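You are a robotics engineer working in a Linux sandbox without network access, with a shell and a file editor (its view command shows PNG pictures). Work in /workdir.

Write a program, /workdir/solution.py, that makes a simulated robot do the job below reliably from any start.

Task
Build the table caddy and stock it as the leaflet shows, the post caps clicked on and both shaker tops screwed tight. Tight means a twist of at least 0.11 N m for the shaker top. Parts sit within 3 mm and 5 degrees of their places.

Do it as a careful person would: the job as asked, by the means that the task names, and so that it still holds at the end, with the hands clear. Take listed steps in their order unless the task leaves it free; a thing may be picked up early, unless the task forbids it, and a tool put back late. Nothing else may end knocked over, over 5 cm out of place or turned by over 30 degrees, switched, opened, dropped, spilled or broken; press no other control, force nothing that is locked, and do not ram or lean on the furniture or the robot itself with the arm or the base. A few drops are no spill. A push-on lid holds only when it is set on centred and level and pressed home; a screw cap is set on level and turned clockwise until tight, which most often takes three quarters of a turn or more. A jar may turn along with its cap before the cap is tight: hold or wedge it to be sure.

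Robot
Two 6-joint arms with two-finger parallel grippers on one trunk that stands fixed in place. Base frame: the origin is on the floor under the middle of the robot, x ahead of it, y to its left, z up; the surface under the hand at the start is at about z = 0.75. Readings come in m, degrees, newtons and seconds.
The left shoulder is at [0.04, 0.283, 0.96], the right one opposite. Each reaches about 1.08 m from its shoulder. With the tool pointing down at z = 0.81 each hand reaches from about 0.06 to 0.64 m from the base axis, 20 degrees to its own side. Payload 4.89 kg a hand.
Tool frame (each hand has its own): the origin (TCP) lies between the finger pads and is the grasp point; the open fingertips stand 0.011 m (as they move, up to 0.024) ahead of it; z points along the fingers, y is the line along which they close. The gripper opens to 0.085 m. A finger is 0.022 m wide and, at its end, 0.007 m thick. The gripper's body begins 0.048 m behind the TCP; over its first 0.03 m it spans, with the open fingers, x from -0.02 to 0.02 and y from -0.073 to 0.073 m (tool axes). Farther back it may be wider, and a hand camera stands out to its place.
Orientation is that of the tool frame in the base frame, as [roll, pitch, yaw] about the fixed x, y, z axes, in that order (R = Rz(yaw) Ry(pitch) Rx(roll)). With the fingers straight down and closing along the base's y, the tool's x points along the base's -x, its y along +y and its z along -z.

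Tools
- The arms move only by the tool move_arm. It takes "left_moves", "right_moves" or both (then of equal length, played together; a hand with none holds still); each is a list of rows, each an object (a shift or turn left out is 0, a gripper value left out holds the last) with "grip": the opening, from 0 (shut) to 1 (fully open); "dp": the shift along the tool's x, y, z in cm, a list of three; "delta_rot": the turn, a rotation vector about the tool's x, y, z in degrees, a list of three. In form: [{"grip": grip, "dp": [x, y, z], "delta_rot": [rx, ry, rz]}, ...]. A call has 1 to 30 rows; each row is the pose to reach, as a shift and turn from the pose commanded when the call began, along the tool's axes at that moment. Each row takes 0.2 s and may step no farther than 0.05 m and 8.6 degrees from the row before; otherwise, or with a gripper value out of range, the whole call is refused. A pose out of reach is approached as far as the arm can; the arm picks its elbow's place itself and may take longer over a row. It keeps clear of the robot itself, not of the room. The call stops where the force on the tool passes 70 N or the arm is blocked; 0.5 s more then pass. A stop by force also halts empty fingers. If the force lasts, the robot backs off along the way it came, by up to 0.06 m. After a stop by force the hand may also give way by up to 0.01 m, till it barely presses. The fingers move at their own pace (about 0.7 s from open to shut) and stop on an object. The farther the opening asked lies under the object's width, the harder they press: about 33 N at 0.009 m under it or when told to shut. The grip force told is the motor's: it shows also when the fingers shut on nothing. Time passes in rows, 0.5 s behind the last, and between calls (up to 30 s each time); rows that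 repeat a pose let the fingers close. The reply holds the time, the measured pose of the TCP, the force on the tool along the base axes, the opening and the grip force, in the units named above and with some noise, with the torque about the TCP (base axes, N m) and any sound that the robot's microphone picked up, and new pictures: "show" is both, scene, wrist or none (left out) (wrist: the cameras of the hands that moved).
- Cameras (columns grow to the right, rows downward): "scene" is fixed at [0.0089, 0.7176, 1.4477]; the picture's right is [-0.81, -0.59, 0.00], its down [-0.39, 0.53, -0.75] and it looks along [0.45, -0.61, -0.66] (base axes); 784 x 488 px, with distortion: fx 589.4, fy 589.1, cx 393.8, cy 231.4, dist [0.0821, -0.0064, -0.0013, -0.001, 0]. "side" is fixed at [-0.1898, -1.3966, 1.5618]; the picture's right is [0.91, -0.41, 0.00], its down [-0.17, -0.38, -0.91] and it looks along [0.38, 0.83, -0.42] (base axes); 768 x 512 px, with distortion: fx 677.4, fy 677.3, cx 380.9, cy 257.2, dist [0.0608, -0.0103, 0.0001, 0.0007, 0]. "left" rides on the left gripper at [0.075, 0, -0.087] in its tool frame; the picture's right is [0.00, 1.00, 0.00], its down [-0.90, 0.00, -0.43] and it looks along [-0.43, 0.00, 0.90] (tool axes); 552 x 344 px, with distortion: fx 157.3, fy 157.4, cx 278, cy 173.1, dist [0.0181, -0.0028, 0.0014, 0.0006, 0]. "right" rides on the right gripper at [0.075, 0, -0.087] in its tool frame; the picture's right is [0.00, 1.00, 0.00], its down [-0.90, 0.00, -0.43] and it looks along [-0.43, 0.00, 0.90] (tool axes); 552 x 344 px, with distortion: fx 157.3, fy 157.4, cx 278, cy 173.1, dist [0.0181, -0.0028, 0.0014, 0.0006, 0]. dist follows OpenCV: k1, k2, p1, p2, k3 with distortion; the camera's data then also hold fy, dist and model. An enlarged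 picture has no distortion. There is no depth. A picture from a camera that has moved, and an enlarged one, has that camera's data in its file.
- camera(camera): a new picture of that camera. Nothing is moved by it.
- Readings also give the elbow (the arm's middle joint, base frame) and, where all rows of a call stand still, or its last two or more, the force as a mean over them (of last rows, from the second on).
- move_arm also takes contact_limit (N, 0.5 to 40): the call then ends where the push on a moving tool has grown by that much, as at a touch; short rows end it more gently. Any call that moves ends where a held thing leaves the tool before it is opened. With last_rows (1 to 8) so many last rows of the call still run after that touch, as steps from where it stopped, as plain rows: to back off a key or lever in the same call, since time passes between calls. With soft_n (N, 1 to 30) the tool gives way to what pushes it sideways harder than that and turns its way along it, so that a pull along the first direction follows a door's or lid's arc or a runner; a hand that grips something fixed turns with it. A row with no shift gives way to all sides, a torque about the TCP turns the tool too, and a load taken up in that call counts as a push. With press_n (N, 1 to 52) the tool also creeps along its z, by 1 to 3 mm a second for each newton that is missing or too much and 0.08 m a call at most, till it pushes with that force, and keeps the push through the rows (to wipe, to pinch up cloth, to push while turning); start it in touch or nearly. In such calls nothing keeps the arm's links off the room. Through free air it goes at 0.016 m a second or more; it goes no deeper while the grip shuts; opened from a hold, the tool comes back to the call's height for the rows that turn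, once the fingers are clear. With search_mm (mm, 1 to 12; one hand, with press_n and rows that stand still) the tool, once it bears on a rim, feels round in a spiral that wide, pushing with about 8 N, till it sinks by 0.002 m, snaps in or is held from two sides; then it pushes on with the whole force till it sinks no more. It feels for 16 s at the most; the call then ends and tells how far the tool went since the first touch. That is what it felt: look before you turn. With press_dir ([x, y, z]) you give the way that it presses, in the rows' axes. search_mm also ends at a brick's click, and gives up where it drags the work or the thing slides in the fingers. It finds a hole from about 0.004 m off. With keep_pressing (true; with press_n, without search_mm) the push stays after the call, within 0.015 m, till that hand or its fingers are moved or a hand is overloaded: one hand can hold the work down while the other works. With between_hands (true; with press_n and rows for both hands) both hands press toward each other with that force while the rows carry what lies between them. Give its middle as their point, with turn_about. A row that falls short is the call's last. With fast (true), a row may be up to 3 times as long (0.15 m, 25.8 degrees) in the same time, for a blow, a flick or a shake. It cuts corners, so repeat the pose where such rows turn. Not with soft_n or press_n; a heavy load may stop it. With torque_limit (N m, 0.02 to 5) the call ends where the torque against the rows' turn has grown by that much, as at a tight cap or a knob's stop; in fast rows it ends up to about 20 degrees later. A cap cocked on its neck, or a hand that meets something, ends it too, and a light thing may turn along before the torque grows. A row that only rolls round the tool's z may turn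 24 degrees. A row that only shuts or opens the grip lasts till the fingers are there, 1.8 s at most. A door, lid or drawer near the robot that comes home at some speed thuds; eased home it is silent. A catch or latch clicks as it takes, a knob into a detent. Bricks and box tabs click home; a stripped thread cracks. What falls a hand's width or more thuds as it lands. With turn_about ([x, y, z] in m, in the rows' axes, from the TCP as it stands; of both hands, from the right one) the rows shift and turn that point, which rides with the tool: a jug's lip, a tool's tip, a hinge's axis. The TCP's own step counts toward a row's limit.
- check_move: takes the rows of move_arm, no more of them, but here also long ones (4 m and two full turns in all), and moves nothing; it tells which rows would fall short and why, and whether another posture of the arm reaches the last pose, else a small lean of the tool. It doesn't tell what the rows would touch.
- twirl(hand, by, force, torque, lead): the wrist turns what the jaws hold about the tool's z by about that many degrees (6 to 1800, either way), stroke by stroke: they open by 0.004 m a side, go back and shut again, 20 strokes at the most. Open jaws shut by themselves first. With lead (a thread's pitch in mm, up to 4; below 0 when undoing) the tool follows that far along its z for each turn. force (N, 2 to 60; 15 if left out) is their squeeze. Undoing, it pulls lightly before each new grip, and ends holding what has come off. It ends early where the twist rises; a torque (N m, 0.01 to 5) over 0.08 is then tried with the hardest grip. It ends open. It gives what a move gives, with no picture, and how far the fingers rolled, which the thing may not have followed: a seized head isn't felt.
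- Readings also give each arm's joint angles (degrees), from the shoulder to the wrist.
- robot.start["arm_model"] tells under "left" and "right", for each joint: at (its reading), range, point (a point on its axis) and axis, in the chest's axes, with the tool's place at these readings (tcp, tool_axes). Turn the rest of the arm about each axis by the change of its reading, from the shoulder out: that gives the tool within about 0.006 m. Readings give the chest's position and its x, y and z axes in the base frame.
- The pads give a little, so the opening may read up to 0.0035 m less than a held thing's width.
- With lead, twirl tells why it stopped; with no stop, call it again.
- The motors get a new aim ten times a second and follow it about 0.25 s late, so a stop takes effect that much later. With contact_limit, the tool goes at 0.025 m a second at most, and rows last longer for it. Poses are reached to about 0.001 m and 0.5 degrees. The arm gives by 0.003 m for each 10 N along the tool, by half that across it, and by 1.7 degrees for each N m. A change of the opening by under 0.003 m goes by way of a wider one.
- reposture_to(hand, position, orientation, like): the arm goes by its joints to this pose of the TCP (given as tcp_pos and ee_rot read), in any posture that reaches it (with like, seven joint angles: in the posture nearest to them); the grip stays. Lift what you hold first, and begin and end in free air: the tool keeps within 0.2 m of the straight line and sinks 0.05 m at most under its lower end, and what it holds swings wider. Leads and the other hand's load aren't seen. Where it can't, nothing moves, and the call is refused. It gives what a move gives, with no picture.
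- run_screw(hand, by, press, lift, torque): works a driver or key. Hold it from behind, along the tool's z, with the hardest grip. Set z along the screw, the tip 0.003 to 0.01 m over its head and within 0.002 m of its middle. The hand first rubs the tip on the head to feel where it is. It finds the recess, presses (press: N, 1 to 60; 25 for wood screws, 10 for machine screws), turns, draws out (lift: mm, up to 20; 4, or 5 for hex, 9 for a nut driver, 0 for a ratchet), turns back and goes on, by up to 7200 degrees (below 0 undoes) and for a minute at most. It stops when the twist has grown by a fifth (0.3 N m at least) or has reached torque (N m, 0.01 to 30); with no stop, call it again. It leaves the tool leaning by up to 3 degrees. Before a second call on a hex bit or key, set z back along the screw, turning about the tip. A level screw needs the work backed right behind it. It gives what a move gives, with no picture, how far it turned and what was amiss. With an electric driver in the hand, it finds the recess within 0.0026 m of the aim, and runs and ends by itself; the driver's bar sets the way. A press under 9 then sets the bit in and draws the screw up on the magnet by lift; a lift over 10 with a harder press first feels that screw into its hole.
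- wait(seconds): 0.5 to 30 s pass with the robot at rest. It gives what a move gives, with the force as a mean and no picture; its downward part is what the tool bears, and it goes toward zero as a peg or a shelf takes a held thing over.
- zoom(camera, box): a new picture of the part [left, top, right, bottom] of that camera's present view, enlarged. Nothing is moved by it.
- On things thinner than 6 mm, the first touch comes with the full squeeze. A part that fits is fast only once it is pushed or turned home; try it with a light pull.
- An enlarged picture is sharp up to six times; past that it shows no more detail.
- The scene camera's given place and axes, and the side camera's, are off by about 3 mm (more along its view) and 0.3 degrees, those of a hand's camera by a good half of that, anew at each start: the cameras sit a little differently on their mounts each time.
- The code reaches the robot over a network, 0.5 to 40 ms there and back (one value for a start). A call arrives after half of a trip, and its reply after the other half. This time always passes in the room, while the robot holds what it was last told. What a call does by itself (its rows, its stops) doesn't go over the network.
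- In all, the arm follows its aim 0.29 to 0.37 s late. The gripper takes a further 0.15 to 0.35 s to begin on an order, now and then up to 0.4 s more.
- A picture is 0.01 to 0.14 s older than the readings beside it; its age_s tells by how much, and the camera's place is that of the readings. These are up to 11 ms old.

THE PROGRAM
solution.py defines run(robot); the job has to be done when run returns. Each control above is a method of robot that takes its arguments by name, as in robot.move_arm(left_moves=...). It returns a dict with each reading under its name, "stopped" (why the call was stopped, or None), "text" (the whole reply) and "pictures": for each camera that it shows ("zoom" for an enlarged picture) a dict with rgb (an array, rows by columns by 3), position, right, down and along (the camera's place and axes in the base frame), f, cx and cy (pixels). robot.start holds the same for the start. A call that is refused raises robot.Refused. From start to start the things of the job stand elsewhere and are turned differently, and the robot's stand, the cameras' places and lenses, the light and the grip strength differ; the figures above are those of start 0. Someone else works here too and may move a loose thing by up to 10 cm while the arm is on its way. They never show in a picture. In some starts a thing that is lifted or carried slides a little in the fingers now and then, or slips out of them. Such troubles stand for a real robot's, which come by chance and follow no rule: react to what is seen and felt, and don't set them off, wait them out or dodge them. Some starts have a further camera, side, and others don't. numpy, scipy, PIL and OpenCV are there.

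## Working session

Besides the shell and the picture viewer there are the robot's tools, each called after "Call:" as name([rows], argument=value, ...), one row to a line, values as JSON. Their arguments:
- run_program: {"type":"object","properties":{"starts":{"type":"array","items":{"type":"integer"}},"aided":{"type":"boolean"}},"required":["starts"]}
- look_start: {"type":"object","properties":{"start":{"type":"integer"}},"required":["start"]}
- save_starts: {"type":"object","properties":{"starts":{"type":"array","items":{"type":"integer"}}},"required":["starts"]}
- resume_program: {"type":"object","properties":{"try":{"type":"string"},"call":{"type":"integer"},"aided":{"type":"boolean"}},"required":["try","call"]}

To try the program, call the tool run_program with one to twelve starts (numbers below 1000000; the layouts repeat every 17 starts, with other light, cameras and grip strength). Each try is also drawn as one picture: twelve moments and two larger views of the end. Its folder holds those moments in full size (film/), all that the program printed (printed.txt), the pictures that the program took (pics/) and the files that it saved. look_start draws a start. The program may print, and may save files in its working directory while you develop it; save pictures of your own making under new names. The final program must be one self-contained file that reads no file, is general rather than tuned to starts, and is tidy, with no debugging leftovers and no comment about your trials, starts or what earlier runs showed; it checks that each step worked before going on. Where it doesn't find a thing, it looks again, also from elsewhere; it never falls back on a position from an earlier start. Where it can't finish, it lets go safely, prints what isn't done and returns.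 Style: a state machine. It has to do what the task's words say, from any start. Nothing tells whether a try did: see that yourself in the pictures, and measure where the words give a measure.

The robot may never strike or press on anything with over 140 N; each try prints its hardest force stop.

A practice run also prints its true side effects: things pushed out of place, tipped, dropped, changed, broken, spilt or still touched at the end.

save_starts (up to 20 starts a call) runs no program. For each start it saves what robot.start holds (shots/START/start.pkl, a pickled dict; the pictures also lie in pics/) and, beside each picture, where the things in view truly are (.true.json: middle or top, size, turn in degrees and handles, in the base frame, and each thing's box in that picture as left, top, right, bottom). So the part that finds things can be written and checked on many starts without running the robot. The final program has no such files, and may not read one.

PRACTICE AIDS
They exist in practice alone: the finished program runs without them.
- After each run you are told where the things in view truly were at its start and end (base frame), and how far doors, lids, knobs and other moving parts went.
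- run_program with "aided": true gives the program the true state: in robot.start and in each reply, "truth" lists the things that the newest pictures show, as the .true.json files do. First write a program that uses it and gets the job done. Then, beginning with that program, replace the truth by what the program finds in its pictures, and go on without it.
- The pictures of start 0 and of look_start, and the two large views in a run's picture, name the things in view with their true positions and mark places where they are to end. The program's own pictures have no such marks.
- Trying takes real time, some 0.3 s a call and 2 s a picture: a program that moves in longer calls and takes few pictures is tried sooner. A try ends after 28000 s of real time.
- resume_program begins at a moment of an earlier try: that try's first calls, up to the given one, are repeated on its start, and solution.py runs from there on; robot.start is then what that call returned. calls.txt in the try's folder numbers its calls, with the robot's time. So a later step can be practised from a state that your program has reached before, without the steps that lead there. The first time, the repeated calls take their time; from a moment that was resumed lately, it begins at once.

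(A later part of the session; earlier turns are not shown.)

```bash
cd /workdir && cat dev/src/50_arm.py dev/src/65_moves.py
```

```text
# ---------------------------------------------------------------------- arms

OPEN = 0.085
LIMB = 0.065


def fingertip(width):
    """How far the fingertips stand ahead of the TCP at this opening."""
    return np.sqrt(0.0575 ** 2 - (0.037 - (0.0854 - width) / 2) ** 2) - 0.033


@functools.cache
def finger_shape(opening):
    """The two fingers at an opening in whole millimetres."""
    shape, inner, tip = Shape(), opening / 2, fingertip(opening * MM) / MM
    for side in (-1, 1):
        for half, thick, near, far in [(11, 7.5, 0, 5), (11, 10.5, 5, 7.5), (11, 13.5, 7.5, 37), (14, 18, 37, 40.5), (15.5, 34, 40.5, 58)]:
            shape.block((-half, side * inner, tip - near), (half, side * (inner + thick), tip - far))
        shape.block((-19.5, side * (inner - 3), tip - 44), (19.5, side * (inner + 14), -50))
        shape.block((-11.5, side * inner, tip - 58), (11.5, side * min(inner + 44, 73), -55))
    return shape.finish()


def palm_shape():
    """The gripper's body, with the camera and its bracket."""
    shape = Shape(8)
    for low, high in [((-20, -50, -48), (20, 50, -100)), ((-11.5, -73, -55), (11.5, 73, -95)), ((-57, -17, -85), (-31, 17, -125)),
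                      ((62, -15, -85), (98, 15, -118)), ((30, -10, -100), (80, 10, -150))]:
        shape.block(low, high)
    shape.cylinder(39, -230, -88)
    return shape.finish()


PALM = palm_shape()


def hand(width):
    """The hand at an opening, as (shape, pose in the tool frame) pairs."""
    return [(finger_shape(int(round(width / MM))), np.eye(4)), (PALM, np.eye(4))]


class Arm:
    """One arm: its kinematics, and moves along paths given in the base frame."""

    LIMITS = np.array([(-120, 120), (-38, 100), (18, 156), (-50, 255), (28, 152), (-170, 170)])
    SCATTER = np.diag([1.0 * MM] * 3 + [0.0026] * 3) ** 2

    def __init__(self, link, name):
        self.link, self.name, self.side = link, name, 1 if name == "left" else -1
        model = link.readings["arm_model"][name]
        points, axis = np.array(model["point"]) + link.readings["chest position"], np.array(model["axis"][1])
        self.shoulder = points[0]
        self.upper, self.fore = (norm(np.cross(points[b] - points[a], axis)) for a, b in ((1, 3), (3, 4)))
        self.offset = (points[5] - points[0]) @ axis
        self.knuckle = norm((points[6] - points[5])[:2])
        self.tool = points[5, 2] - link.readings[name + "_tcp_pos"][2]
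        self.aim, self.doubt = self.tcp, 0.1 * self.SCATTER
        self.rest = moved(DOWN, (0.42, 0.3 * self.side, 1.1))
        self.parking = moved(DOWN, (0.38, 0.55 * self.side, 1.1))
        self.camera = Camera()
        self.load = None

    def reading(self, what):
        return np.array(self.link.readings[f"{self.name}_{what}"], float)

    @property
    def tcp(self):
        return pose(Rotation.from_euler("xyz", self.reading("ee_rot"), degrees=True).as_matrix(), self.reading("tcp_pos"))

    @property
    def width(self):
        return float(self.reading("gripper_width"))

    @property
    def force(self):
        return self.reading("contact_force")

    @property
    def moment(self):
        return self.reading("moment")

    @property
    def parked(self):
        return norm((self.aim - self.parking)[:3, 3]) < 0.02

    def posture(self, T):
        """Joint angles (degrees) for tool poses, and the bends of the arm from shoulder to wrist."""
        z = T[..., :3, 2]
        wrist = T[..., :3, 3] - self.tool * z
        out = wrist - self.shoulder
        swivel = np.arctan2(out[..., 1], out[..., 0]) - np.arcsin(np.clip(self.offset / norm(out[..., :2]), -1, 1))
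        ahead = np.stack([np.cos(swivel), np.sin(swivel), 0 * swivel], -1)
        across = np.cross(Z, ahead)
        link = unit(np.cross(z, across))
        r, h = np.sum((out - self.knuckle * link) * ahead, -1), (out - self.knuckle * link)[..., 2]
        bend = np.arccos(np.clip((r * r + h * h - self.upper ** 2 - self.fore ** 2) / (2 * self.upper * self.fore), -1, 1))
        lean = np.arctan2(r, h) - np.arctan2(self.fore * np.sin(bend), self.upper + self.fore * np.cos(bend))
        pitch = lean + bend + np.arctan2(link[..., 2], np.sum(link * ahead, -1))
        splay = math.pi / 2 + self.side * np.arcsin(np.clip(np.sum(z * across, -1), -1, 1))
        back = -T[..., :3, 0]
        roll = self.side * np.arctan2(-np.sum(np.cross(link, back) * z, -1), np.sum(link * back, -1))
        elbow = self.shoulder + self.upper * (np.sin(lean)[..., None] * ahead + np.cos(lean)[..., None] * Z)
        inner = wrist - self.knuckle * link
        aside = self.offset * across
        chain = np.stack([self.shoulder + aside, elbow + aside, elbow, inner - aside, inner, wrist], -2)
        return np.degrees(np.stack([-self.side * swivel, lean, bend, pitch, splay, roll], -1)), chain

    def slack(self, T):
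        """Degrees to the nearest joint limit; below 0 where a pose is out of reach or near the trunk."""
        joints, chain = self.posture(T)
        slack = np.minimum(joints - self.LIMITS[:, 0], self.LIMITS[:, 1] - joints).min(-1)
        wrist = chain[..., 4:, :]
        return np.where(np.all(wrist[..., 0] > np.where(wrist[..., 2] < 1.1, 0.165, 0.11), -1), slack, -1)

    def limbs(self, T):
        """The centres of spheres of radius LIMB that cover the arm from shoulder to wrist."""
        chain, marks = self.posture(T)[1], np.r_[np.linspace(0, 1, 7), 1.5, np.linspace(2, 3, 7), 3.5, 4, 4.5, 5]
        first = np.minimum(marks.astype(int), 4)
        return chain[..., first, :] + (marks - first)[:, None] * (chain[..., first + 1, :] - chain[..., first, :])

    def body(self, width=None):
        """The hand and what it holds, as (shape, pose in the tool frame) pairs."""
        return hand(self.width if width is None else width) + ([(self.load.kind.shape, self.load.held)] if self.load else [])

    def arc(self, A, B):
        """Poses along the straight line from A to B, turning the way that the wrist allows."""
        ends = self.posture(np.stack([A, B]))[0][:, 5]
        tip = swing(A[:3, 2], B[:3, 2])
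        count = 1 + int(max(norm(B[:3, 3] - A[:3, 3]) / 0.015, abs(ends[1] - ends[0]) / 4, norm(tip) / 0.05))
        share = np.arange(1, count + 1)[:, None] / count
        path = pose(rotation(share * tip) @ A[:3, :3], A[:3, 3] + share * (B[:3, 3] - A[:3, 3]))
        roll = ends[0] + share[:, 0] * (ends[1] - ends[0])
        return path @ spin(Z, self.side * (self.posture(path)[0][:, 5] - roll))

    def _rows(self, path, step):
        """The poses of a path, respaced to rows of at most step metres and 8 degrees."""
        path = np.concatenate([[self.aim], path])
        cost = np.maximum(norm(np.diff(path[:, :3, 3], axis=0)) / step, angle_between(path[:-1], path[1:]) / 8)
        marks = np.concatenate([[0], np.cumsum(cost + 1e-9)])
        places = np.interp(np.linspace(0, marks[-1], 1 + math.ceil(marks[-1]))[1:], marks, np.arange(len(path)))
        starts = np.minimum(places.astype(int), len(path) - 2)
        return [blend(path[k], path[k + 1], place - k) for k, place in zip(starts, places)]

    def row(self, T):
        local = inv(self.aim) @ T
        return {"dp": list(local[:3, 3] * 100), "delta_rot": list(np.degrees(turn_between(np.eye(4), local)))}

    def play(self, poses, width=None, **options):
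        """One row for each pose.  Tells whether the move ran to its end."""
        while poses:
            count = max(1, np.argmax(np.append(angle_between(self.aim, np.array(poses[:30])) > 170, True)))
            part, poses, before = poses[:count], poses[count:], self.aim
            rows = [self.row(T) for T in part]
            if width is not None:
                rows[0]["grip"] = float(np.clip(width / OPEN, 0, 1))
            reply = self.link.call("move_arm", **{self.name + "_moves": rows}, **options)
            self.aim = trued(part[-1])
            pressing = "press_n" in options
            short = not pressing and (norm((self.tcp - self.aim)[:3, 3]) > 0.012 or angle_between(self.tcp, self.aim) > 4)
            if reply["stopped"] or pressing or short:
                self.aim, self.doubt = self.tcp, self.SCATTER
            elif norm((self.aim - before)[:3, 3]) > 0.015 and norm(self.force) < 4:
                self._track((self.aim - before)[:3, 3])
            if self.load:
                self.load.pose = self.tcp @ self.load.held
                if self.width < self.load.grasp.width - 4 * MM:
                    raise Trouble(f"the {self.drop().kind.name} slipped out of the fingers")
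            if reply["stopped"] or short:
                return False
        return True

    def _track(self, way):
        """Rows count from the commanded pose, which no reading gives: a Kalman filter follows it by where the tool arrives."""
        carry = np.eye(6)
        carry[:3, 3:] = np.cross(way, np.eye(3))
        doubt = carry @ self.doubt @ carry.T + 0.01 * self.SCATTER
        gain = doubt @ np.linalg.inv(doubt + self.SCATTER)
        error = gain @ np.r_[(self.tcp - self.aim)[:3, 3], turn_between(self.aim, self.tcp)]
        self.aim, self.doubt = moved(turned(self.aim, error[3:], self.aim[:3, 3]), error[:3]), doubt - gain @ doubt

    def follow(self, *legs, width=None, step=0.045, rest=1, **options):
        """Move along the legs (poses, or stacks of poses), with a short pause between them."""
        poses, start = [], self.aim
        for leg in legs:
            poses += poses[-1:] + self._rows(np.reshape(leg, (-1, 4, 4)), step)
            self.aim = poses[-1]
        self.aim = start
        return self.play(poses + poses[-1:] * rest, width, **options)

    def ease(self, goal, limit, step=0.004):
        """Move straight to a pose, stopping at a touch.  Gives the distance by which that fell short."""
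        return 0.0 if self.follow(goal, step=step, rest=0, contact_limit=limit) else norm((self.tcp - goal)[:3, 3])

    def inch(self, T, rows=3):
        """A small step, with a steady reading at its end.  The joints stick, so the next step makes up for part of the miss."""
        self.play([T] * rows)
        self.aim, self.doubt = blend(self.aim, self.tcp, 0.45), self.SCATTER

    def settle(self, T):
        """Make up for what the last move missed a pose by."""
        for _ in range(4):
            if norm((self.tcp - T)[:3, 3]) > 1.1 * MM:
                self.inch(T, 1)

    def sink_to(self, goal):
        """Come down to a pose slowly and exactly.  Tells whether the way was free."""
        if self.ease(moved(goal, 3.3 * MM * Z), 4):
            return False
        for above, rows in ((2.2, 1), (1.1, 1), (0, 3)):
            self.inch(moved(goal, above * MM * Z), rows)
        return True

    def grip(self, width):
        self.play([self.aim], width)
        return self.width

    def drop(self):
        """Note that the hand no longer holds its load."""
        part, self.load = self.load, None
        part.sure = False
        return part


class Link:
    """The calls to the robot, with the newest readings and what was heard."""

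    def __init__(self, robot):
        self.robot, self.readings, self.heard = robot, dict(robot.start), []

    def call(self, name, **arguments):
        reply = getattr(self.robot, name)(**arguments)
        self.readings.update(reply)
        self.heard += [line for line in reply["text"].splitlines() if line.startswith("heard")]
        return reply



# ------------------------------------------------------------ moving and looking

def bearings(elevations, every=30):
    """Unit vectors all round, at the given elevations (degrees)."""
    return np.array([at(spin(Z, azimuth) @ spin(Y, -elevation), X) for elevation in elevations for azimuth in range(0, 360, every)])


OVERHEAD, ASLANT = bearings((78, 64)), bearings((55, 42), 15)


class Body:
    """The robot's two arms and cameras, moved with regard to the model of the table."""

    def __init__(self, robot):
        self.link = Link(robot)
        self.arms = self.left, self.right = Arm(self.link, "left"), Arm(self.link, "right")
        self.world = World(self.arms)

    def handiest(self, point):
        """The two arms, first the one on the side of the point."""
        return self.arms if point[1] > 0.03 else self.arms[::-1]

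    def travel(self, arm, goal, width=None, rest=1):
        """Take the arm to a pose through free air; the other arm makes way if it must."""
        legs, other = self.world.route(arm, goal, width), self.world.other(arm)
        if legs is None and not other.load:
            self.park(other)
            legs = self.world.route(arm, goal, width)
        if legs is None:
            raise Trouble(f"the {arm.name} arm found no way")
        if not arm.follow(*legs, width=width, rest=rest):
            raise Trouble(f"the {arm.name} arm was stopped on its way")

    def park(self, arm):
        if not arm.parked:
            legs = self.world.route(arm, arm.parking)
            if legs is None or not arm.follow(*legs, rest=0):
                raise Trouble(f"the {arm.name} arm cannot get out of the way")

    def zoom(self, arm, box):
        picture = self.link.call("zoom", camera=arm.name, box=[float(edge) for edge in box])["pictures"]["zoom"]
        other = self.world.other(arm)
        screens = [(hand(arm.width)[0][0], arm.tcp), *((shape, other.tcp @ T) for shape, T in hand(other.width))]
        return View(picture, arm.camera, arm.tcp, screens)

    def peek(self, arm, point, radius):
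        """An enlarged picture of a ball about a point, from where the hand is."""
        local = at(inv(arm.tcp @ CAMERA), point)
        ray = local[:2] / local[2]
        half = FRAME / 2 / np.clip(FRAME[1] / 2 * local[2] / (FOCAL * radius * math.hypot(1, ray[1])), 1, 6)
        centre = np.clip(FOCAL * ray * (1 + 0.018 * ray @ ray) + FRAME / 2 + (2, 1), half, FRAME - half)
        return self.zoom(arm, [*(centre - half), *(centre + half)])

    def stations(self, arm, point, radius, directions, distances, leans=(0, 25)):
        """Reachable tool poses from which the camera has the ball about a point in the free part of its picture."""
        directions, distances = np.asarray(directions), np.asarray(distances, float)
        eyes = (point + distances[:, None, None] * directions).reshape(-1, 1, 1, 3)
        tips = unit(np.cross(-Z, point - eyes)) * np.radians(leans)[:, None, None]
        R = rotation(tips.reshape(-1, 3)).reshape(len(eyes), -1, 1, 3, 3) @ (spin(Z, np.arange(0, 360, 15)) @ DOWN)[:, :3, :3]
        sight = ((point - eyes)[..., None, :] @ R)[..., 0, :]
        ahead, aside = (np.degrees(np.arctan2(sight[..., k], sight[..., 2])) for k in (0, 1))
        spread = np.degrees(np.arctan(radius / sight[..., 2]))
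        poses = pose(R, eyes - R @ CAMERA[:3, 3])[(np.abs(ahead + 3) < np.maximum(24 - spread, 6)) & (np.abs(aside) < 60 - spread)]
        return poses[arm.slack(poses) > 4]

    def effort(self, arm, poses):
        """About how many rows it takes to get to each pose."""
        roll = np.abs(arm.posture(poses)[0][..., 5] - arm.posture(arm.aim)[0][5])
        lean = np.degrees(norm(swing(arm.aim[:3, 2], poses[..., :3, 2])))
        return np.maximum(norm(poses[..., :3, 3] - arm.aim[:3, 3]) / 0.045, (roll + lean) / 8) + 40 / np.clip(arm.slack(poses), 2, 20)

    def has_room(self, arm, T, margin=0.029):
        """Whether the arm can stand at a pose.  The other arm makes way if it is free, and needs room to go down if not."""
        other, body = self.world.other(arm), arm.body()
        theirs = [other.aim, moved(other.aim, -0.1 * Z)] if other.load else [other.parking]
        return (self.world.gap(body, T[None], [a.load for a in self.arms])[0] > margin
                and all(self.world.elbow_room(arm, body, T[None], there)[0] > margin for there in theirs))

    def in_sight(self, eye, points, ignore=()):
        """The share of the points that nothing hides from the eye."""
        rays = points[:, None] + np.linspace(0.12, 1, 25)[:, None] * (eye - points)[:, None]
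        hidden = self.world.room_at(rays).min(1) < 0
        for shape, T in self.world.shapes(*ignore):
            if norm(at(T, shape.middle) - rays).min() < shape.reach + 0.01:
                hidden |= shape.hides(at(inv(T), eye), apply(inv(T), points))
        for arm in self.arms:
            if norm(at(arm.aim, CAMERA[:3, 3]) - eye) > 0.01 and arm.load:
                for shape, T in hand(arm.width):
                    hidden |= shape.hides(at(inv(arm.aim @ T), eye), apply(inv(arm.aim @ T), points))
        return 1 - hidden.mean()

    def go_to_see(self, points, radius, directions, distances, ignore=()):
        """Bring a free hand's camera to the handiest place from which the points are in plain sight.  Gives its arm, if any."""
        middle, found = (points.min(0) + points.max(0)) / 2, []
        for arm in self.handiest(middle):
            if arm.load or max((entry[0] for entry in found), default=0) > 0.7:
                continue
            poses, tried = self.stations(arm, middle, radius, directions, distances), []
            for T in poses[np.argsort(self.effort(arm, poses) + 0.1 * (180 - tilt(poses)))][:400]:
                eye = at(T, CAMERA[:3, 3])
                if all(norm(eye - other) > MM for other in tried) and self.has_room(arm, T):
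                    tried.append(eye)
                    found.append((self.in_sight(eye, points, ignore), arm, T))
                    if found[-1][0] > 0.9 or len(tried) > 20:
                        break
        for _, arm, T in sorted(found, key=lambda entry: -entry[0])[:4]:
            try:
                self.travel(arm, T, rest=2)
                return arm
            except Trouble:
                pass
        return None

    def posts(self, arm, base):
        """Close pictures of those posts of the base that the camera has in its field."""
        points = apply(base.pose, np.array([(a * POST[0], b * POST[1], 60) for a, b in CORNERS]) * MM)
        local = apply(inv(arm.tcp @ CAMERA), points)
        inside = np.all(np.abs(local[:, :2]) * FOCAL < local[:, 2:] * (FRAME / 2 - 10), 1)
        return [self.peek(arm, point, 0.03) for point in points[inside]]

    def calibrate(self, base):
        """Find how both cameras sit on their mounts, and the base's exact place, from widely differing views of its posts."""
        views = []
        for arm in self.arms[::-1]:
            poses = self.stations(arm, at(base.pose, 0.07 * Z), 0.03, bearings((60,)), (0.23, 0.27, 0.45), (0, 30))
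            poses = poses[arm.slack(poses) > 8]
            looks = np.hstack([5 * at(poses, CAMERA[:3, 3]), poses[:, :3, 0], poses[:, :3, 2]])
            novelty, taken = 9 - 0.01 * self.effort(arm, poses), 0
            while taken < 5 and novelty.max() > 0:
                k = novelty.argmax()
                novelty[k] = 0
                if self.has_room(arm, poses[k]):
                    self.travel(arm, poses[k], rest=2)
                    views += self.posts(arm, base)
                    novelty, taken = np.minimum(novelty, norm(looks - looks[k])), taken + 1
        return fit(BASE.shape, base.pose, views, freedom((3, 3, 0.3), (0.01, 0.01, 2)), self.world.shapes(base),
                   (20, 14, 10, 6, 4, 3, 3), [arm.camera for arm in self.arms])
```

```bash
cd /workdir && cat dev/src/60_world.py dev/src/70_grasp.py dev/src/75_hands.py
```

```text
# ------------------------------------------------------- the model of the table

class Part:
    """A thing on the table: where it is believed to be, whether that is sure, how it is held, and on which seat it sits.

    Its likeness is above 1 if the last close look showed it beyond doubt."""

    def __init__(self, kind, T, sure=False):
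        self.kind, self.pose, self.sure, self.likeness = kind, T, sure, 0.0
        self.grasp, self.seat, self.failures = None, None, 0

    @property
    def loose(self):
        return self.seat is None and self.kind not in (*FLAT, LEAFLET)

    @property
    def held(self):
        return inv(self.grasp.tool)

    @property
    def middle(self):
        return at(self.pose, self.kind.shape.middle)

    @property
    def hull(self):
        return apply(self.pose, self.kind.shape.hull)

    def gap(self, other, limit):
        return self.kind.shape.gap(other.kind.shape, (inv(self.pose) @ other.pose)[None], limit)[0]

    def clashes(self, other):
        """Whether the two claim the same room.  A top may sit over the neck of a pot."""
        on_neck = self.kind is TOP and other.kind in (SALT, PEPPER) and self.middle[2] > other.middle[2] + 0.03
        return not on_neck and self.gap(other, MM) < -5 * MM


def footprint(points, margin):
    """The cells of GRID that lie under the points' convex hull, grown by a margin (or shrunk, if that is negative)."""
    mask = np.zeros(GRID.shape[:2], np.uint8)
    cv2.fillConvexPoly(mask, cv2.convexHull(np.column_stack(cells(points)[::-1]).astype(np.int32)), 1)
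    outside, inside = (cv2.distanceTransform(image, cv2.DIST_L2, 5) * CELL for image in (1 - mask, mask))
    return outside - inside <= margin


def clearance(heights, layers, limit=28):
    """For each layer of cells over GRID, their distance from a relief, up to a limit (in cells)."""
    flat = np.array([cv2.distanceTransform(np.uint8(heights <= k * CELL), cv2.DIST_L2, 5).clip(0, limit) ** 2 for k in range(layers)])
    for k in reversed(range(layers)):
        below = flat[max(k - limit, 0):k + 1]
        flat[k] = (np.sqrt(np.min(below + np.arange(len(below), dtype=np.float32)[::-1, None, None] ** 2, 0)) - 0.5) * CELL
    return flat


class World:
    """The parts, the clutter around them and the two arms; it tells how much room a move has."""

    LAYERS = 84

    def __init__(self, arms):
        self.arms, self.parts, self.heights, self.clutter = arms, [], np.zeros(GRID.shape[:2]), None
        self.table, self.wanted = np.zeros(GRID.shape[:2], bool), None
        self.note_relief()

    def other(self, arm):
        return self.arms[arm is self.arms[0]]

    def shapes(self, *ignore):
        return [(part.kind.shape, part.pose) for part in self.parts if part not in ignore]

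    def note_relief(self, heights=np.nan):
        """Whatever rises from the table is clutter, unless a known part accounts for it.  Where things stand, there is table."""
        self.heights = np.where(np.isnan(heights), self.heights, heights)
        clutter = self.heights.copy()
        for part in self.parts:
            if part.sure or part.kind in (MAT, EMPTY_RACK):
                self.table[cells(part.hull)] = True
            if part.kind is not MAT:
                top = np.inf if part.kind is BASE and part.sure else part.hull[:, 2].max() - TABLE
                own = footprint(part.hull, 0.02) & (self.heights < top + 0.03)
                clutter[own] = 0
                self.heights[own & part.sure] = 0
        clutter = ndimage.grey_opening(np.where(clutter > 0.018, clutter, 0), 3)
        if not np.array_equal(clutter, self.clutter):
            self.table |= (clutter > 0) & (np.abs(GRID[..., 0] - 0.68) < 0.12)
            self.clutter, self.room = clutter, clearance(clutter, self.LAYERS)

    def free_spots(self, part):
        """Some level places for the part, first those that have room all round, suit both arms and are far from a wanted part."""
        radius, levels = norm(part.kind.shape.high[:2]), np.zeros(GRID.shape[:2])
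        free, vacant = footprint(GRID[self.table], -radius - 0.01), self.room[0] > 0.01
        for thing in self.parts:
            if thing.kind is MAT:
                inside = footprint(thing.hull, -radius - 0.004)
                free &= inside | ~footprint(thing.hull, radius + 0.008)
                levels[inside] = MAT_TOP
            elif thing is not part:
                vacant &= ~footprint(thing.hull, 0)
        room = ndimage.distance_transform_edt(vacant) * CELL - radius
        usable, chosen = free & (room > 0.012), []
        spots = (GRID + levels[..., None] * Z)[usable]
        costs = norm(spots - (0.46, 0, TABLE)) - 4 * np.minimum(room[usable], 0.07)
        if self.wanted not in (None, part):
            costs -= 6 * np.minimum(norm(spots - self.wanted.middle), radius + 0.13)
        spots = spots[np.argsort(costs)]
        while len(spots) and len(chosen) < 8:
            chosen.append(spots[0])
            spots = spots[norm(spots - spots[0]) > 0.06]
        return chosen

    def corner(self):
        """The table stands in a corner.  The arms keep to a smaller x and y than these, short of its walls; the rack needs more room."""
        return 0.92, max([0.69] + [part.middle[1] + 0.35 for part in self.parts if part.kind is EMPTY_RACK])

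    def room_at(self, points):
        """The distance of points from the table, the walls and the clutter."""
        above = points[..., 2] - TABLE
        layer = np.clip(np.round(above / CELL).astype(int), 0, self.LAYERS - 1)
        clutter = self.room[(layer, *cells(points))] + np.maximum(above - self.LAYERS * CELL, 0)
        return np.min([above, clutter, *(wall - points[..., k] for k, wall in enumerate(self.corner()))], 0)

    def gap(self, body, poses, ignore=(), limit=0.03):
        """For each tool pose, the least gap between the body and the things on the table, up to a limit."""
        gaps = np.full(len(poses), limit)
        for shape, offset in body:
            placed = poses @ offset
            gaps = np.minimum(gaps, self.room_at(apply(placed, np.vstack([shape.probes[::5], shape.hull]))).min(-1))
            for obstacle, T in self.shapes(*ignore):
                gaps = np.minimum(gaps, obstacle.gap(shape, inv(T) @ placed, limit))
        return gaps

    def elbow_room(self, arm, body, poses, other_pose=None, limit=0.04):
        """For each tool pose, the least gap to the other arm, and from this arm's limbs to the clutter."""
        other = self.other(arm)
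        there = other.aim if other_pose is None else other_pose
        mine, theirs = arm.limbs(poses), other.limbs(there)
        gaps = np.minimum(norm(mine[:, :, None] - theirs).min((1, 2)) - 2 * LIMB, self.room_at(mine).min(1) - LIMB)
        for shape, offset in body:
            gaps = np.minimum(gaps, shape.nearest(apply(inv(poses @ offset), theirs), LIMB + limit) - LIMB)
        for obstacle, T in other.body():
            gaps = np.minimum(gaps, obstacle.nearest((mine - (there @ T)[:3, 3]) @ (there @ T)[:3, :3], LIMB + limit) - LIMB)
            for shape, offset in body:
                gaps = np.minimum(gaps, obstacle.gap(shape, inv(there @ T) @ poses @ offset, limit))
        return gaps

    def route(self, arm, goal, width=None):
        """Legs that take the arm to the goal: up, across clear of everything, and down.  None if there is no way."""
        start, body, loads = arm.aim, arm.body(max(arm.width, width or 0)), [a.load for a in self.arms]
        ends = np.minimum(self.gap(body, np.stack([start, goal]), loads), self.elbow_room(arm, body, np.stack([start, goal])))
        if ends[1] < 3 * MM:
            return None
        for margin, detour in itertools.product((0.028, 0.012), (False, True)):
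            for height in [0, *np.arange(0.88, 1.2, 0.04)]:
                up, over = (moved(T, Z * max(height - T[2, 3], 0)) for T in (start, goal))
                vias = [pose(arm.rest[:3, :3], [*arm.rest[:2, 3], max(up[2, 3], over[2, 3])])] * detour
                across = [arm.arc(A, B) for A, B in itertools.pairwise([up, *vias, over])]
                legs = [(arm.arc(start, up), min(ends[0], margin) - 2 * MM), (np.concatenate(across), margin),
                        (arm.arc(over, goal), min(ends[1], margin) - 2 * MM)]
                if (all(arm.slack(leg).min() > min(0, arm.slack(start)) - 0.01 for leg, _ in legs)
                        and all(self.gap(body, leg, loads).min() > least for leg, least in legs)
                        and all(self.elbow_room(arm, body, leg).min() > least for leg, least in legs)):
                    return [legs[0][0]] * int(up[2, 3] > start[2, 3]) + across + [legs[2][0]] * int(over[2, 3] > goal[2, 3])
        return None


# --------------------------------------------------------------------- grasps

Grasp = collections.namedtuple("Grasp", "tool width poise")
Plan = collections.namedtuple("Plan", "cost arm grasp tool opening")


def pinch(point, width, bite, lean=0, poise=np.eye(4)):
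    """A grasp from above that closes along a part's y, its fingertips reaching past a point by bite (all in mm).

    The hand leans towards the part's x by so many degrees.  Poise is the part's pose, relative to
    its seat, at which it is let go."""
    tool = shift(*np.array(point) * MM) @ spin(Y, lean) @ DOWN @ shift(z=bite * MM - fingertip(width * MM))
    return Grasp(tool, width * MM, poise)


def both_ways(grasps):
    return [grasp._replace(tool=grasp.tool @ spin(Z, turn)) for grasp in grasps for turn in (0, 180)]


def corner_pinch(kind, tip, rise, depth, lean=13):
    """The handle leaves the fingers only an upper corner of a pack, which is tipped outwards to offer more of it."""
    length, width, height = (kind.shape.high - kind.shape.low) / MM
    poise = shift(x=0.5 * MM, z=rise * MM) @ turned(np.eye(4), np.radians(tip) * Y, length / 2 * MM * X)
    grasp = pinch((49.3, 0, height + rise - depth), width, 0, lean)
    return Grasp(inv(poise) @ grasp.tool @ shift(x=-0.011), grasp.width, poise)


POT_PINCHES = both_ways([pinch((x, 0, SHOULDER), 40.8, 7.3, lean) for x, lean in ((0, 0), (3, 0), (4, 10))])
SETTING_GRASPS = {
    LONG: both_ways([pinch((x, 0, 55), 5, 24) for x in (0, 74, 84)]),
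    END: both_ways([pinch((x, 0, 55), 5, 24) for x in (0, 25)]),
    HANDLE: [pinch((0, 0, 150), 5, 44)],
    DIVIDER: both_ways([pinch((x, 0, 55), 5, bite, lean) for x, bite, lean in ((25, 22, 20), (28, 13, 0))]),
    CAP: [pinch((x, 0, 14.5), 24, bite, lean) for x, bite, lean in ((0, 11, 0), (0, 8, 0), (3, 7, 20), (-3, 7, -20))],
    TOP: [pinch((0, 0, 16.3), 35, 10)],
    WAD: both_ways([corner_pinch(WAD, 2.5, 1.5, 20), corner_pinch(WAD, 2.8, 6, 20)]),
    CARTON: both_ways([corner_pinch(CARTON, 4.2, 13.5, 10), corner_pinch(CARTON, 4.5, 17, 11)]),
    **dict.fromkeys(POTS, POT_PINCHES),
    SHAKER: [grasp._replace(tool=spin(Z, turn) @ grasp.tool) for grasp in [pinch((0, 0, TIGHT + 16.3), 35, 10)] for turn in range(0, 90, 15)]}


def turns(kind):
    """The turns about its upright axis that leave a part as it was."""
    return spin(Z, np.arange(0, 360, 15 if kind in LIDS else 90 if kind in POTS else 180))


@functools.cache
def any_grasps(kind):
    """Grasps from all sides, across each extent of a part that the fingers can span."""
    centre, half, _ = kind.shape.solids[0]
    grasps = []
    for closing, first in [(Y, -Z)] + [(Z, Y)] * (kind in (*BOARDS, CARTON)):
        width, shifts = 2 * half @ closing, [0] if half[0] < 0.04 else [0, 0.028 - half[0], half[0] - 0.028]
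        for way, x in itertools.product(at(spin(closing, np.arange(0, 360, 22.5)), first), shifts):
            point = centre + x * X
            depth = np.min((half + np.sign(way) * (point - centre)) / np.maximum(np.abs(way), 1e-6))
            for bite in depth + np.array([1.3 - 2.5 * max(way[2], 0), 4]) * MM if kind in LIDS or depth < 0.008 else (0.011, 0.024):
                grasps.append(Grasp(frame(closing, way, point + way * (bite - depth - fingertip(width))), width, np.eye(4)))
    return both_ways(grasps)


# ------------------------------------------------------------ taking and setting

MEETINGS = pose(Rotation.random(4000, 0).as_matrix(), RANDOM.uniform((0.36, -0.15, 1.02), (0.52, 0.15, 1.14), (4000, 3)))


def hands_gap(poses, giving, taking):
    """For each pose of a taking hand in the frame of a giving one, their least gap as one comes and the other goes."""
    gaps = np.full(len(poses), 0.006)
    for back in np.arange(0, 0.07, 0.015):
        for mine, theirs, between in [(giving, taking + 0.014 * (back > 0), poses @ shift(z=-back)), (giving + 0.01, taking, shift(z=back) @ poses)]:
            for (first, _), (second, _) in itertools.product(hand(mine), hand(theirs)):
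                gaps = np.minimum(gaps, first.gap(second, between, 0.006))
    return gaps


class Hands(Finder):
    """Taking hold of parts and setting them down."""

    def sweep_gap(self, body, tools, way, lengths, ignore=()):
        """For each tool pose, the least gap on a straight way that starts there."""
        poses = np.stack([moved(tools, way * length) for length in lengths], 1)
        return self.world.gap(body, poses.reshape(-1, 4, 4), ignore, 0.006).reshape(len(tools), -1).min(1)

    def stand_off(self, body, T, way, margin, ignore=(), least=0.0):
        """The first pose on a straight way from T where the body has the margin all round."""
        poses = moved(T, way * np.arange(least, 0.24, 0.006)[:, None])
        return poses[np.argmax(np.append(self.world.gap(body, poses[:-1], ignore, margin) >= margin, True))]

    def takings(self, arm, part, grasp):
        """The ways, as plans, in which the arm can take the part with this grasp."""
        tools = part.pose @ turns(part.kind) @ grasp.tool
        tools = tools[np.min([arm.slack(T) for T in (tools, tools @ shift(z=-0.08), moved(tools, 0.08 * Z))], 0) > 2]
        if len(tools):
            tools = tools[self.sweep_gap(hand(grasp.width), tools, Z, (0, 0.02, 0.045), [part]) > 0.8 * MM]
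        if len(tools):
            other = self.world.other(arm).parking
            tools = tools[np.min([self.world.elbow_room(arm, hand(OPEN), T, other) for T in (tools, tools @ shift(z=-0.08))], 0) > 0.02]
        plans = []
        for play in (0.014, 0.007):
            if len(tools) and not plans:
                gaps = self.sweep_gap(hand(grasp.width + play), tools, -tools[:, :3, 2], np.arange(0, 0.1, 0.012))
                costs = 0.05 * self.effort(arm, tools) + 0.006 / np.maximum(gaps, MM)
                plans = [Plan(cost, arm, grasp, tool, grasp.width + play) for cost, tool, gap in zip(costs, tools, gaps) if gap > 1.5 * MM]
        return plans

    def headroom(self, seat):
        """The rise that takes a part from its seat clear of the caddy."""
        return Z * (max(part.hull[:, 2].max() for part in self.parts if part is self.base or part.seat is not None) + 0.03 - seat[2, 3])

    def settings(self, arm, part, grasp, seat):
        """The tool poses, and their costs, with which the arm can set the part on its seat with this grasp."""
        tools = seat @ turns(part.kind) @ grasp.poise @ grasp.tool
        tools = tools[np.minimum(arm.slack(tools), arm.slack(moved(tools, self.headroom(seat)))) > 2]
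        if not len(tools):
            return tools, np.zeros(0)
        gaps = self.sweep_gap(hand(grasp.width + 0.004), tools, Z, np.arange(0, 0.1, 0.016), [part])
        costs = 0.006 / np.maximum(gaps, MM) + 6 / np.minimum(arm.slack(tools), 20)
        return tools[gaps > 0.6 * MM], costs[gaps > 0.6 * MM]

    def setting(self, arm, seat):
        """The tool pose with which the arm sets its load, as it sits in the fingers, on a seat; None if there is none."""
        for rise in (0, 2 * MM, 4 * MM):
            tools, costs = self.settings(arm, arm.load, arm.load.grasp, moved(seat, rise * Z))
            if len(tools):
                return moved(tools[np.argmin(costs + 0.1 * self.effort(arm, tools))], -rise * Z)
        return None

    def plan(self, part, seat):
        """The best way to take a part so that it can be set on its seat; None if there is none."""
        plans = []
        for (rank, grasp), (order, arm) in itertools.product(enumerate(SETTING_GRASPS[part.kind]), enumerate(self.handiest(part.middle))):
            handicap = 1.5 * (rank // 2) + 2 * order
            if not plans or handicap + 2.3 < min(plan.cost for plan in plans):
                costs = self.settings(arm, part, grasp, seat)[1]
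                plans += [plan._replace(cost=plan.cost + costs.min() + handicap) for plan in self.takings(arm, part, grasp)] if len(costs) else []
        return min(plans, key=lambda plan: plan.cost, default=None)

    def detour(self, part, seat=None):
        """A way to take a part so as to set it down more upright, to hand it over, or at least to lay it where there is more room."""
        plans = [plan for grasp in any_grasps(part.kind) if (part.pose @ turns(part.kind) @ grasp.tool)[:, 2, 2].min() < -0.6
                 for arm in self.arms for plan in self.takings(arm, part, grasp) if tilt(plan.tool) > 125]
        best = {}
        for plan in sorted(plans, key=lambda plan: plan.cost + 0.05 * (180 - tilt(plan.tool)) + 100 * norm(plan.tool[:3, 3] - part.middle)):
            best.setdefault((plan.arm, id(plan.grasp)), plan)
        for way in self.ways_on(part, seat):
            for plan in best.values():
                if way(plan.arm, plan.grasp) is not None:
                    return plan
        return None

    def ways_on(self, part, seat):
        """What may be done, best first, with a part that cannot go straight to its seat: each a function of the arm and its grasp."""
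        lying = level(part.kind.shape, part.pose)
        yield self.resting(part, np.eye(4), seat)
        if tilt(lying) > 135:
            yield self.resting(part, spin(X, 90), seat)
        if seat is not None and part.kind not in LIDS:
            yield lambda arm, grasp: self.meeting(arm, part, grasp, seat)
        yield self.resting(part, lying)

    def resting(self, part, attitude, seat=None):
        """A function that gives, for an arm and its grasp, the tool pose that sets the part on a free spot in this attitude, or None.

        With a seat, the spot is one from which the part can be taken on with ease."""
        shape, spots = part.kind.shape, [] if part.kind in BOARDS else self.world.free_spots(part)
        rest = pose(attitude[:3, :3]) @ shift(*-shape.middle)
        rests = spin(Z, np.arange(0, 360, 30)) @ moved(rest, -apply(rest, shape.hull)[:, 2].min() * Z)
        handy = functools.cache(lambda k, j: seat is None or self.could_take(part, moved(rests[j], spots[k]), seat))

        def way(arm, grasp):
            tools = rests @ max(turns(part.kind) @ grasp.tool, key=lambda T: tilt(rest @ T).round())
            body = hand(grasp.width + 0.008)
            drop = max(2.5 * MM - apply(tools[0], body[0][0].hull)[:, 2].min(), 0)
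            for k, spot in enumerate(spots if tilt(tools[0]) > 120 and drop < 7 * MM else []):
                there = moved(tools, spot + drop * Z)
                usable = np.minimum(arm.slack(there), arm.slack(moved(there, 0.1 * Z))) > 8
                if usable.any():
                    usable[usable] = ((self.sweep_gap(body, there[usable], Z, (0, 0.03, 0.06), [part]) > 1.5 * MM)
                                      & (self.world.elbow_room(arm, hand(OPEN), there[usable], self.world.other(arm).parking) > 0.02))
                for j in sorted(np.flatnonzero(usable), key=self.effort(arm, there).__getitem__)[:4]:
                    if handy(k, j):
                        return there[j]
            return None

        return way

    def blocker(self, part, seat):
        """The loose part that stands most in the hand's way to this one; None if moving those about would not help."""
        others = [other for other in self.loose(*KIT) if other is not part and other.gap(part, 0.15) < 0.15]
        self.parts[:] = [other for other in self.parts if other not in others]
        plan = others and self.approach(part, seat)
        self.parts += others
        if not plan:
            return None
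        way = plan.tool @ pose(p=np.outer(np.arange(0, -0.1, -0.02), Z))
        return min(others, key=lambda other: min(other.kind.shape.gap(shape, inv(other.pose) @ way, 0.1).min() for shape, _ in hand(plan.opening)))

    def approach(self, part, seat):
        """A way to take a part, straight to its seat if it has one and that can be done; None if there is none."""
        return (seat is not None and self.plan(part, seat)) or self.detour(part, seat)

    def could_take(self, part, T, seat):
        """Whether the part, if it were at a pose, could be taken with ease to its seat, or stood up if it lies."""
        actual, part.pose = part.pose, T
        if tilt(T) > 45:
            able = any(self.takings(arm, part, grasp) for grasp in any_grasps(part.kind) if tilt(grasp.tool) > 120 for arm in self.arms)
        else:
            able = (plan := self.plan(part, seat)) is not None and plan.cost < 12
        part.pose = actual
        return able

    def meeting(self, giver, part, grasp, seat):
        """For a handover: the giver's tool pose, and the taker's plan with its tool pose in the part's frame; None if there is none."""
        taker, back, standing = self.world.other(giver), shift(z=-0.08), self.resting(part, np.eye(4))
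        poses = MEETINGS @ shift(*-part.kind.shape.middle)
        poses = poses[(tilt(poses) < (30 if part.kind in POTS else 180))
                      & (np.minimum(giver.slack(poses @ grasp.tool), giver.slack(poses @ grasp.tool @ back)) > 10)]
        for onward in SETTING_GRASPS[part.kind]:
            if not len(self.settings(taker, part, onward, seat)[0]) and standing(taker, onward) is None:
                continue
            tools = (part.kind.flips[:, None] @ turns(part.kind) @ onward.tool).reshape(-1, 4, 4)
            gaps = hands_gap(inv(grasp.tool) @ tools, grasp.width, onward.width)
            for tool in tools[np.argsort(-gaps)][:min(6, np.sum(gaps > 2 * MM))]:
                slack = np.minimum(taker.slack(poses @ tool), taker.slack(poses @ tool @ back))
                usable = poses[slack > 10]
                for T in usable[np.argsort(self.effort(giver, usable @ grasp.tool) + self.effort(taker, usable @ tool))][:12]:
                    if (self.world.gap(hand(OPEN), T @ np.stack([grasp.tool, tool, tool @ back]), [part]).min() > 0.029
                            and self.world.elbow_room(giver, hand(OPEN), (T @ grasp.tool)[None], taker.parking)[0] > 0.029
                            and self.world.elbow_room(taker, hand(onward.width), (T @ tool @ back)[None], T @ grasp.tool)[0] > 0.029):
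                        return T @ grasp.tool, Plan(0, taker, onward, tool, onward.width + 0.014)
        return None

    def seize(self, plan, part):
        """Bring the open hand over the part, make sure that it is still there, and close the fingers on it."""
        arm, tool, name = plan.arm, plan.tool, part.kind.name
        self.travel(arm, self.stand_off(hand(plan.opening), tool, -tool[:3, 2], 0.014, least=0.07), plan.opening, rest=2)
        if not self.still_there(arm, part, at(tool, 0.012 * Z)):
            raise Trouble(f"the {name} is not where it was")
        if arm.ease(tool, 4) > 2.5 * MM:
            raise Trouble(f"the hand met something on its way to the {name}")
        arm.settle(tool)
        if abs(arm.grip(0) - plan.grasp.width) > 2.5 * MM:
            raise Trouble(f"the fingers did not close on the {name}")
        middle = at(inv(plan.grasp.tool), part.kind.shape.middle)
        offset = (at(inv(arm.tcp) @ tool, middle) - middle) * (1, 0, 1)
        arm.load, part.grasp = part, plan.grasp._replace(tool=plan.grasp.tool @ shift(*-offset))
        part.pose = arm.tcp @ part.held

    def withdraw(self, arm):
        """Draw the hand out till it has room all round: upwards, or back along its fingers if that is freer."""
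        body, ways = arm.body(), [Z] if arm.load else [Z, -arm.aim[:3, 2]]
        way = max(ways, key=lambda way: self.sweep_gap(body, arm.aim[None], way, np.arange(0.006, 0.08, 0.012), [arm.load])[0])
        arm.follow(self.stand_off(body, arm.aim, way, 0.015, [arm.load]), step=0.012)

    def hover(self, arm, tool):
        """Bring the load straight above where the tool pose would set it."""
        self.travel(arm, self.stand_off(arm.body(), tool, Z, 0.024, [arm.load]), rest=2)

    def lower(self, arm, tool, limit=3, play=4.5 * MM):
        """Lower the load till it stands, at most some play above the tool pose."""
        if arm.ease(moved(tool, -2.5 * MM * Z), limit) > play + 2.5 * MM:
            raise Trouble(f"the {arm.load.kind.name} does not go down to its place")

    def release(self, arm):
        part, arm.load = arm.load, None
        arm.grip(arm.width + 0.005)
        return part

    def put_down(self, arm, tool):
        self.hover(arm, tool)
        self.lower(arm, tool, play=0.01)
        part = self.release(arm)
        self.withdraw(arm)
        part.sure = False

    def hand_over(self, giver, tool, plan):
        part = giver.load
        self.travel(giver, tool, rest=2)
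        labelled = part.pose
        self.refit_load(giver, self.watch(part))
        now = min(part.pose @ part.kind.flips, key=lambda T: angle_between(T, labelled))
        self.seize(plan._replace(tool=now @ plan.tool), part)
        giver.load = None
        giver.grip(giver.width + 0.01)
        giver.follow(giver.aim @ shift(z=-0.08), step=0.012)
        self.park(giver)
```

```bash
cd /workdir && cat dev/lg.sh; dev/lg.sh 048_start97 445 470 200; echo; dev/lg.sh 048_start97 580 596 200
```

```text
#!/bin/bash
# lg.sh RUN from to : log lines for call range
awk -v a=$2 -v b=$3 '{n=0; for(i=1;i<=3;i++) if($i ~ /^[0-9]+$/){n=$i;break} if(n) last=n; if(last>=a && last<=b) print}' /workdir/runs/$1*/log.txt | sed -e 's/  */ /g' -e 's/\[ /[/g' -e 's/stopped in row \([0-9]*\) ([a-z]* hand): /STOP\1 /' -e 's/the force on the tool changed by as much.*/touch/' | cut -c1-${4:-190}
 445 653.3 r 5 True [377.3 15.2 1027.8] err [2.5 -1.4 1.2] [0. 0.1 -0.1] F=[0.1 -0.6 0. ] M=[-0.01 -0.02 -0.03] w=6.2 
 447 655.1 r 5 True [303.2 -38.4 1029.9] err [-0.3 -0.6 3.3] [0.2 -0.1 0.1] F=[-0.5 -0.2 1.2] M=[-0.01 0.01 0. ] w=6.2 
 > 448 study CAP sup 0.85 n 101 d=(-8.4 -19.5 -90.5) r=(0.4 -2.8 -132.3) (413.5 8.0 754.5) yaw 47.5 tilt 2.3 col 0.83
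 > seize post cap right cost 5.0 open 31 tool (414.1 6.9 785.1) yaw -132.5 tilt 177.7 grasp (0.0 0.0 30.7) yaw 180.0 tilt 180.0
 449 661.9 r 19 w31 True [416.4 4.9 855.1] err [1. 0.5 0.1] [-0.1 -0. -0. ] F=[0.3 0.8 -0.2] M=[0.01 0. 0.01] w=30.9 
 > 450 still_there CAP sup 0.77 n 63 d=(-0.3 0.0 0.0) r=(-0.0 0.1 0.9) (413.2 7.7 754.5) yaw 48.4 tilt 2.3 
 451 666.2 r 18 contact=4 True [412.7 8.3 784.8] err [-1.4 1.4 -0.3] [-0.1 -0. -0. ] F=[-0.8 0. 0. ] M=[-0.01 0.04 0.03] w=30.9 
 452 667.0 r 1 True [412.7 8.2 784.7] err [-1.4 1.3 -0.4] [-0.1 -0. -0. ] F=[0.1 0.6 0.5] M=[0. 0.02 0. ] w=30.9 
 453 667.9 r 1 True [413.4 7.3 784.6] err [-0.7 0.4 -0.5] [-0.1 -0. -0. ] F=[-0.5 0.3 0.1] M=[0. 0.01 0.01] w=30.9 
 454 669.2 r 1 w0 True [413.3 7.4 784.6] err [-0.5 0.3 -0.3] [-0.1 -0. -0. ] F=[0.3 -0.7 -0.4] M=[-0.03 0.04 0. ] w=23.7 
 455 672.1 r 11 True [413.9 6.2 892.7] err [0.1 -0.9 -0.2] [-0.1 -0. -0. ] F=[-1. 0.7 0.1] M=[-0.02 0.01 0.01] w=23.7 
== 455 carry 672s real 758 cpu 88 post cap
 456 675.3 l 12 True [380.2 549. 1100.5] err [0.2 -1. 0.5] [-0.4 -0.2 0.1] F=[-1.1 -0.4 0.4] M=[-0.02 0.02 0. ] w=15.7 
 457 679.7 r 17 True [646.7 159.9 887.3] err [0.6 1.9 -1.6] [0.1 0.3 0.1] F=[0. 0.5 0. ] M=[0.01 -0.02 -0.03] w=23.7 
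== 457 fit 680s real 764 cpu 89 post cap
 458 682.9 l 9 True [614.1 383.5 1052.5] err [3.8 0.3 2.4] [-0.1 0.1 0.1] F=[-0.4 -0.1 0.5] M=[-0.03 0.03 0.02] w=15.7 
 > 460 match_caddy BASE sup 0.61 n 1024 d=(0.0 -0.1 -0.0) r=(0.0 0.0 0.0) (532.1 103.8 749.8) yaw -180.0 tilt 0.0 
 > 462 refit_load CAP sup 0.55 n 88 d=(-0.5 -0.1 -0.7) r=(-0.5 0.4 0.0) (646.5 159.6 856.5) yaw 60.1 tilt 0.5 
 463 684.6 r 2 True [647.4 159. 888.5] err [1. 0.7 0.4] [0.2 0. 0.1] F=[-0.2 0.9 -0.8] M=[-0.02 -0.01 -0.01] w=23.7 
 464 686.5 r 6 contact=4 True [645.9 157.6 868.1] err [-0.5 -0.7 0.2] [0.2 0. 0.1] F=[-0.7 0.3 -0.5] M=[0. -0.03 0. ] w=23.7 
 465 687.4 r 1 True [645.8 157.6 866.9] err [-0.6 -0.7 0.1] [0.2 0. 0.1] F=[0.6 0.4 0.1] M=[0.02 0.01 0.01] w=23.7 
 466 688.2 r 1 True [645.8 157.7 865.9] err [-0.6 -0.6 0.2] [0.2 0. 0.1] F=[0.4 -0.3 0.9] M=[-0.01 0.02 -0.01] w=23.7 
 467 689.5 r 3 True [646.3 158. 866. ] err [-0.1 -0.3 1.4] [-0.1 -0.2 -0.2] F=[0.7 -0.8 3.1] M=[-0.01 0.03 0.04] w=23.7 
 468 692.2 r 11 contact=25 False [647.9 158.9 861.3] err [1.5 0.6 17.7] [0. -0.3 -0.2] F=[0.2 0.7 1.8] M=[-0.01 -0.01 0. ] w=21.8 STOP11 touch
 469 695.2 r 11 contact=35 False [647.6 158.6 861.1] err [1.2 0.3 21.5] [-0.1 -0.3 0.2] F=[1. -0.1 1.8] M=[0.02 -0.01 0.02] w=21.8 STOP11 touch
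!! 469 Trouble: the post cap did not click on.
== 469 recover 695s real 781 cpu 90 post cap
 470 696.4 l 1 w22 True [613.9 383.7 1052.6] err [2.8 0.4 2. ] [-0.1 0.1 0.1] F=[-1.5 0. 0.1] M=[0.01 0.02 0. ] w=22.1 

 580 878.2 r 8 True [418.4 51.3 890.3] err [-0.1 2.2 0.6] [0.1 0.1 0.2] F=[0.7 -0.4 0.4] M=[-0.02 -0.03 -0.04] w=22.6 
== 580 fit 878s real 931 cpu 104 post cap
 581 880.9 l 7 True [597.9 340.9 1069. ] err [5.2 -1.9 1.9] [0.2 -0.1 0.2] F=[-0.1 0. -0.5] M=[0.01 0. 0.04] w=27.9 
 > 583 match_caddy BASE sup 0.59 n 1241 d=(0.2 0.1 0.0) r=(0.0 0.0 0.0) (532.2 103.7 749.8) yaw -180.0 tilt 0.0 
 > 585 refit_load CAP sup 0.56 n 84 d=(-0.1 0.6 -0.3) r=(0.7 1.0 0.3) (418.7 51.8 859.2) yaw -59.5 tilt 1.2 
 586 882.6 r 2 True [417.6 51.3 890.4] err [-0.2 1.6 0.6] [-0. -0. 0.2] F=[0.3 -1.1 -0.1] M=[-0.01 -0.03 0. ] w=22.6 
 587 884.5 r 6 contact=4 True [418.1 50.1 868. ] err [0.3 0.4 -0.4] [0.1 0. 0.2] F=[-0.2 1.1 0.5] M=[-0.03 0.03 0. ] w=22.6 
 588 885.4 r 1 True [418.3 49.9 868.2] err [0.5 0.2 0.9] [0.1 0. 0.2] F=[0.8 -0.3 -0.4] M=[0.01 0.01 -0.01] w=22.6 
 589 886.2 r 1 True [417.6 49.2 866.6] err [-0.2 -0.5 0.4] [0.1 0. 0.2] F=[0.6 -0.3 0.8] M=[-0.01 0.03 0. ] w=22.6 
 590 887.5 r 3 True [417.6 49.3 866.6] err [-0.2 -0.4 1.5] [-0. -0. -0.3] F=[0. 0. 2.2] M=[0.01 0. 0. ] w=22.6 
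 591 890.0 r 11 contact=25 False [418. 51. 861.2] err [0.2 1.3 17.1] [0.1 0. -0.3] F=[1. 1.5 1.1] M=[0.02 -0.01 0.04] w=22.0 STOP10 touch
 592 892.6 r 11 contact=35 False [418.5 51.4 860.9] err [0.7 1.7 20.8] [0.1 -0. 0.2] F=[0.4 1.7 2.1] M=[0.03 -0.03 -0.01] w=22.0 STOP10 touch
!! 592 Trouble: the post cap did not click on.
== 592 recover 893s real 948 cpu 105 post cap
 593 893.7 l 1 w34 True [598.2 340.5 1068.8] err [4.8 -2. 1.4] [0.1 -0.1 0.2] F=[-0.1 -0.3 0.8] M=[0.02 0. -0.02] w=33.9 
 594 894.8 l 2 True [598.2 340.5 1068.8] err [4.8 -2. 1.4] [0.1 -0.1 0.2] F=[0.2 0.3 -1.1] M=[-0.01 0.02 0.02] w=33.9 
 595 895.7 r 1 w0 True [418.4 51.3 861. ] err [-0.1 -0.1 0.1] [-0. 0.1 -0. ] F=[-0.3 -1. 0.7] M=[0.02 -0.02 0.02] w=22.0 
 596 897.6 r 6 True [418.1 48. 915. ] err [-0.4 -3.4 0.1] [-0. 0.1 -0. ] F=[-0.5 0.1 -0.8] M=[-0.01 0.02 -0.02] w=22.0 
== 596 regrasp 898s real 953 cpu 105 post cap
```

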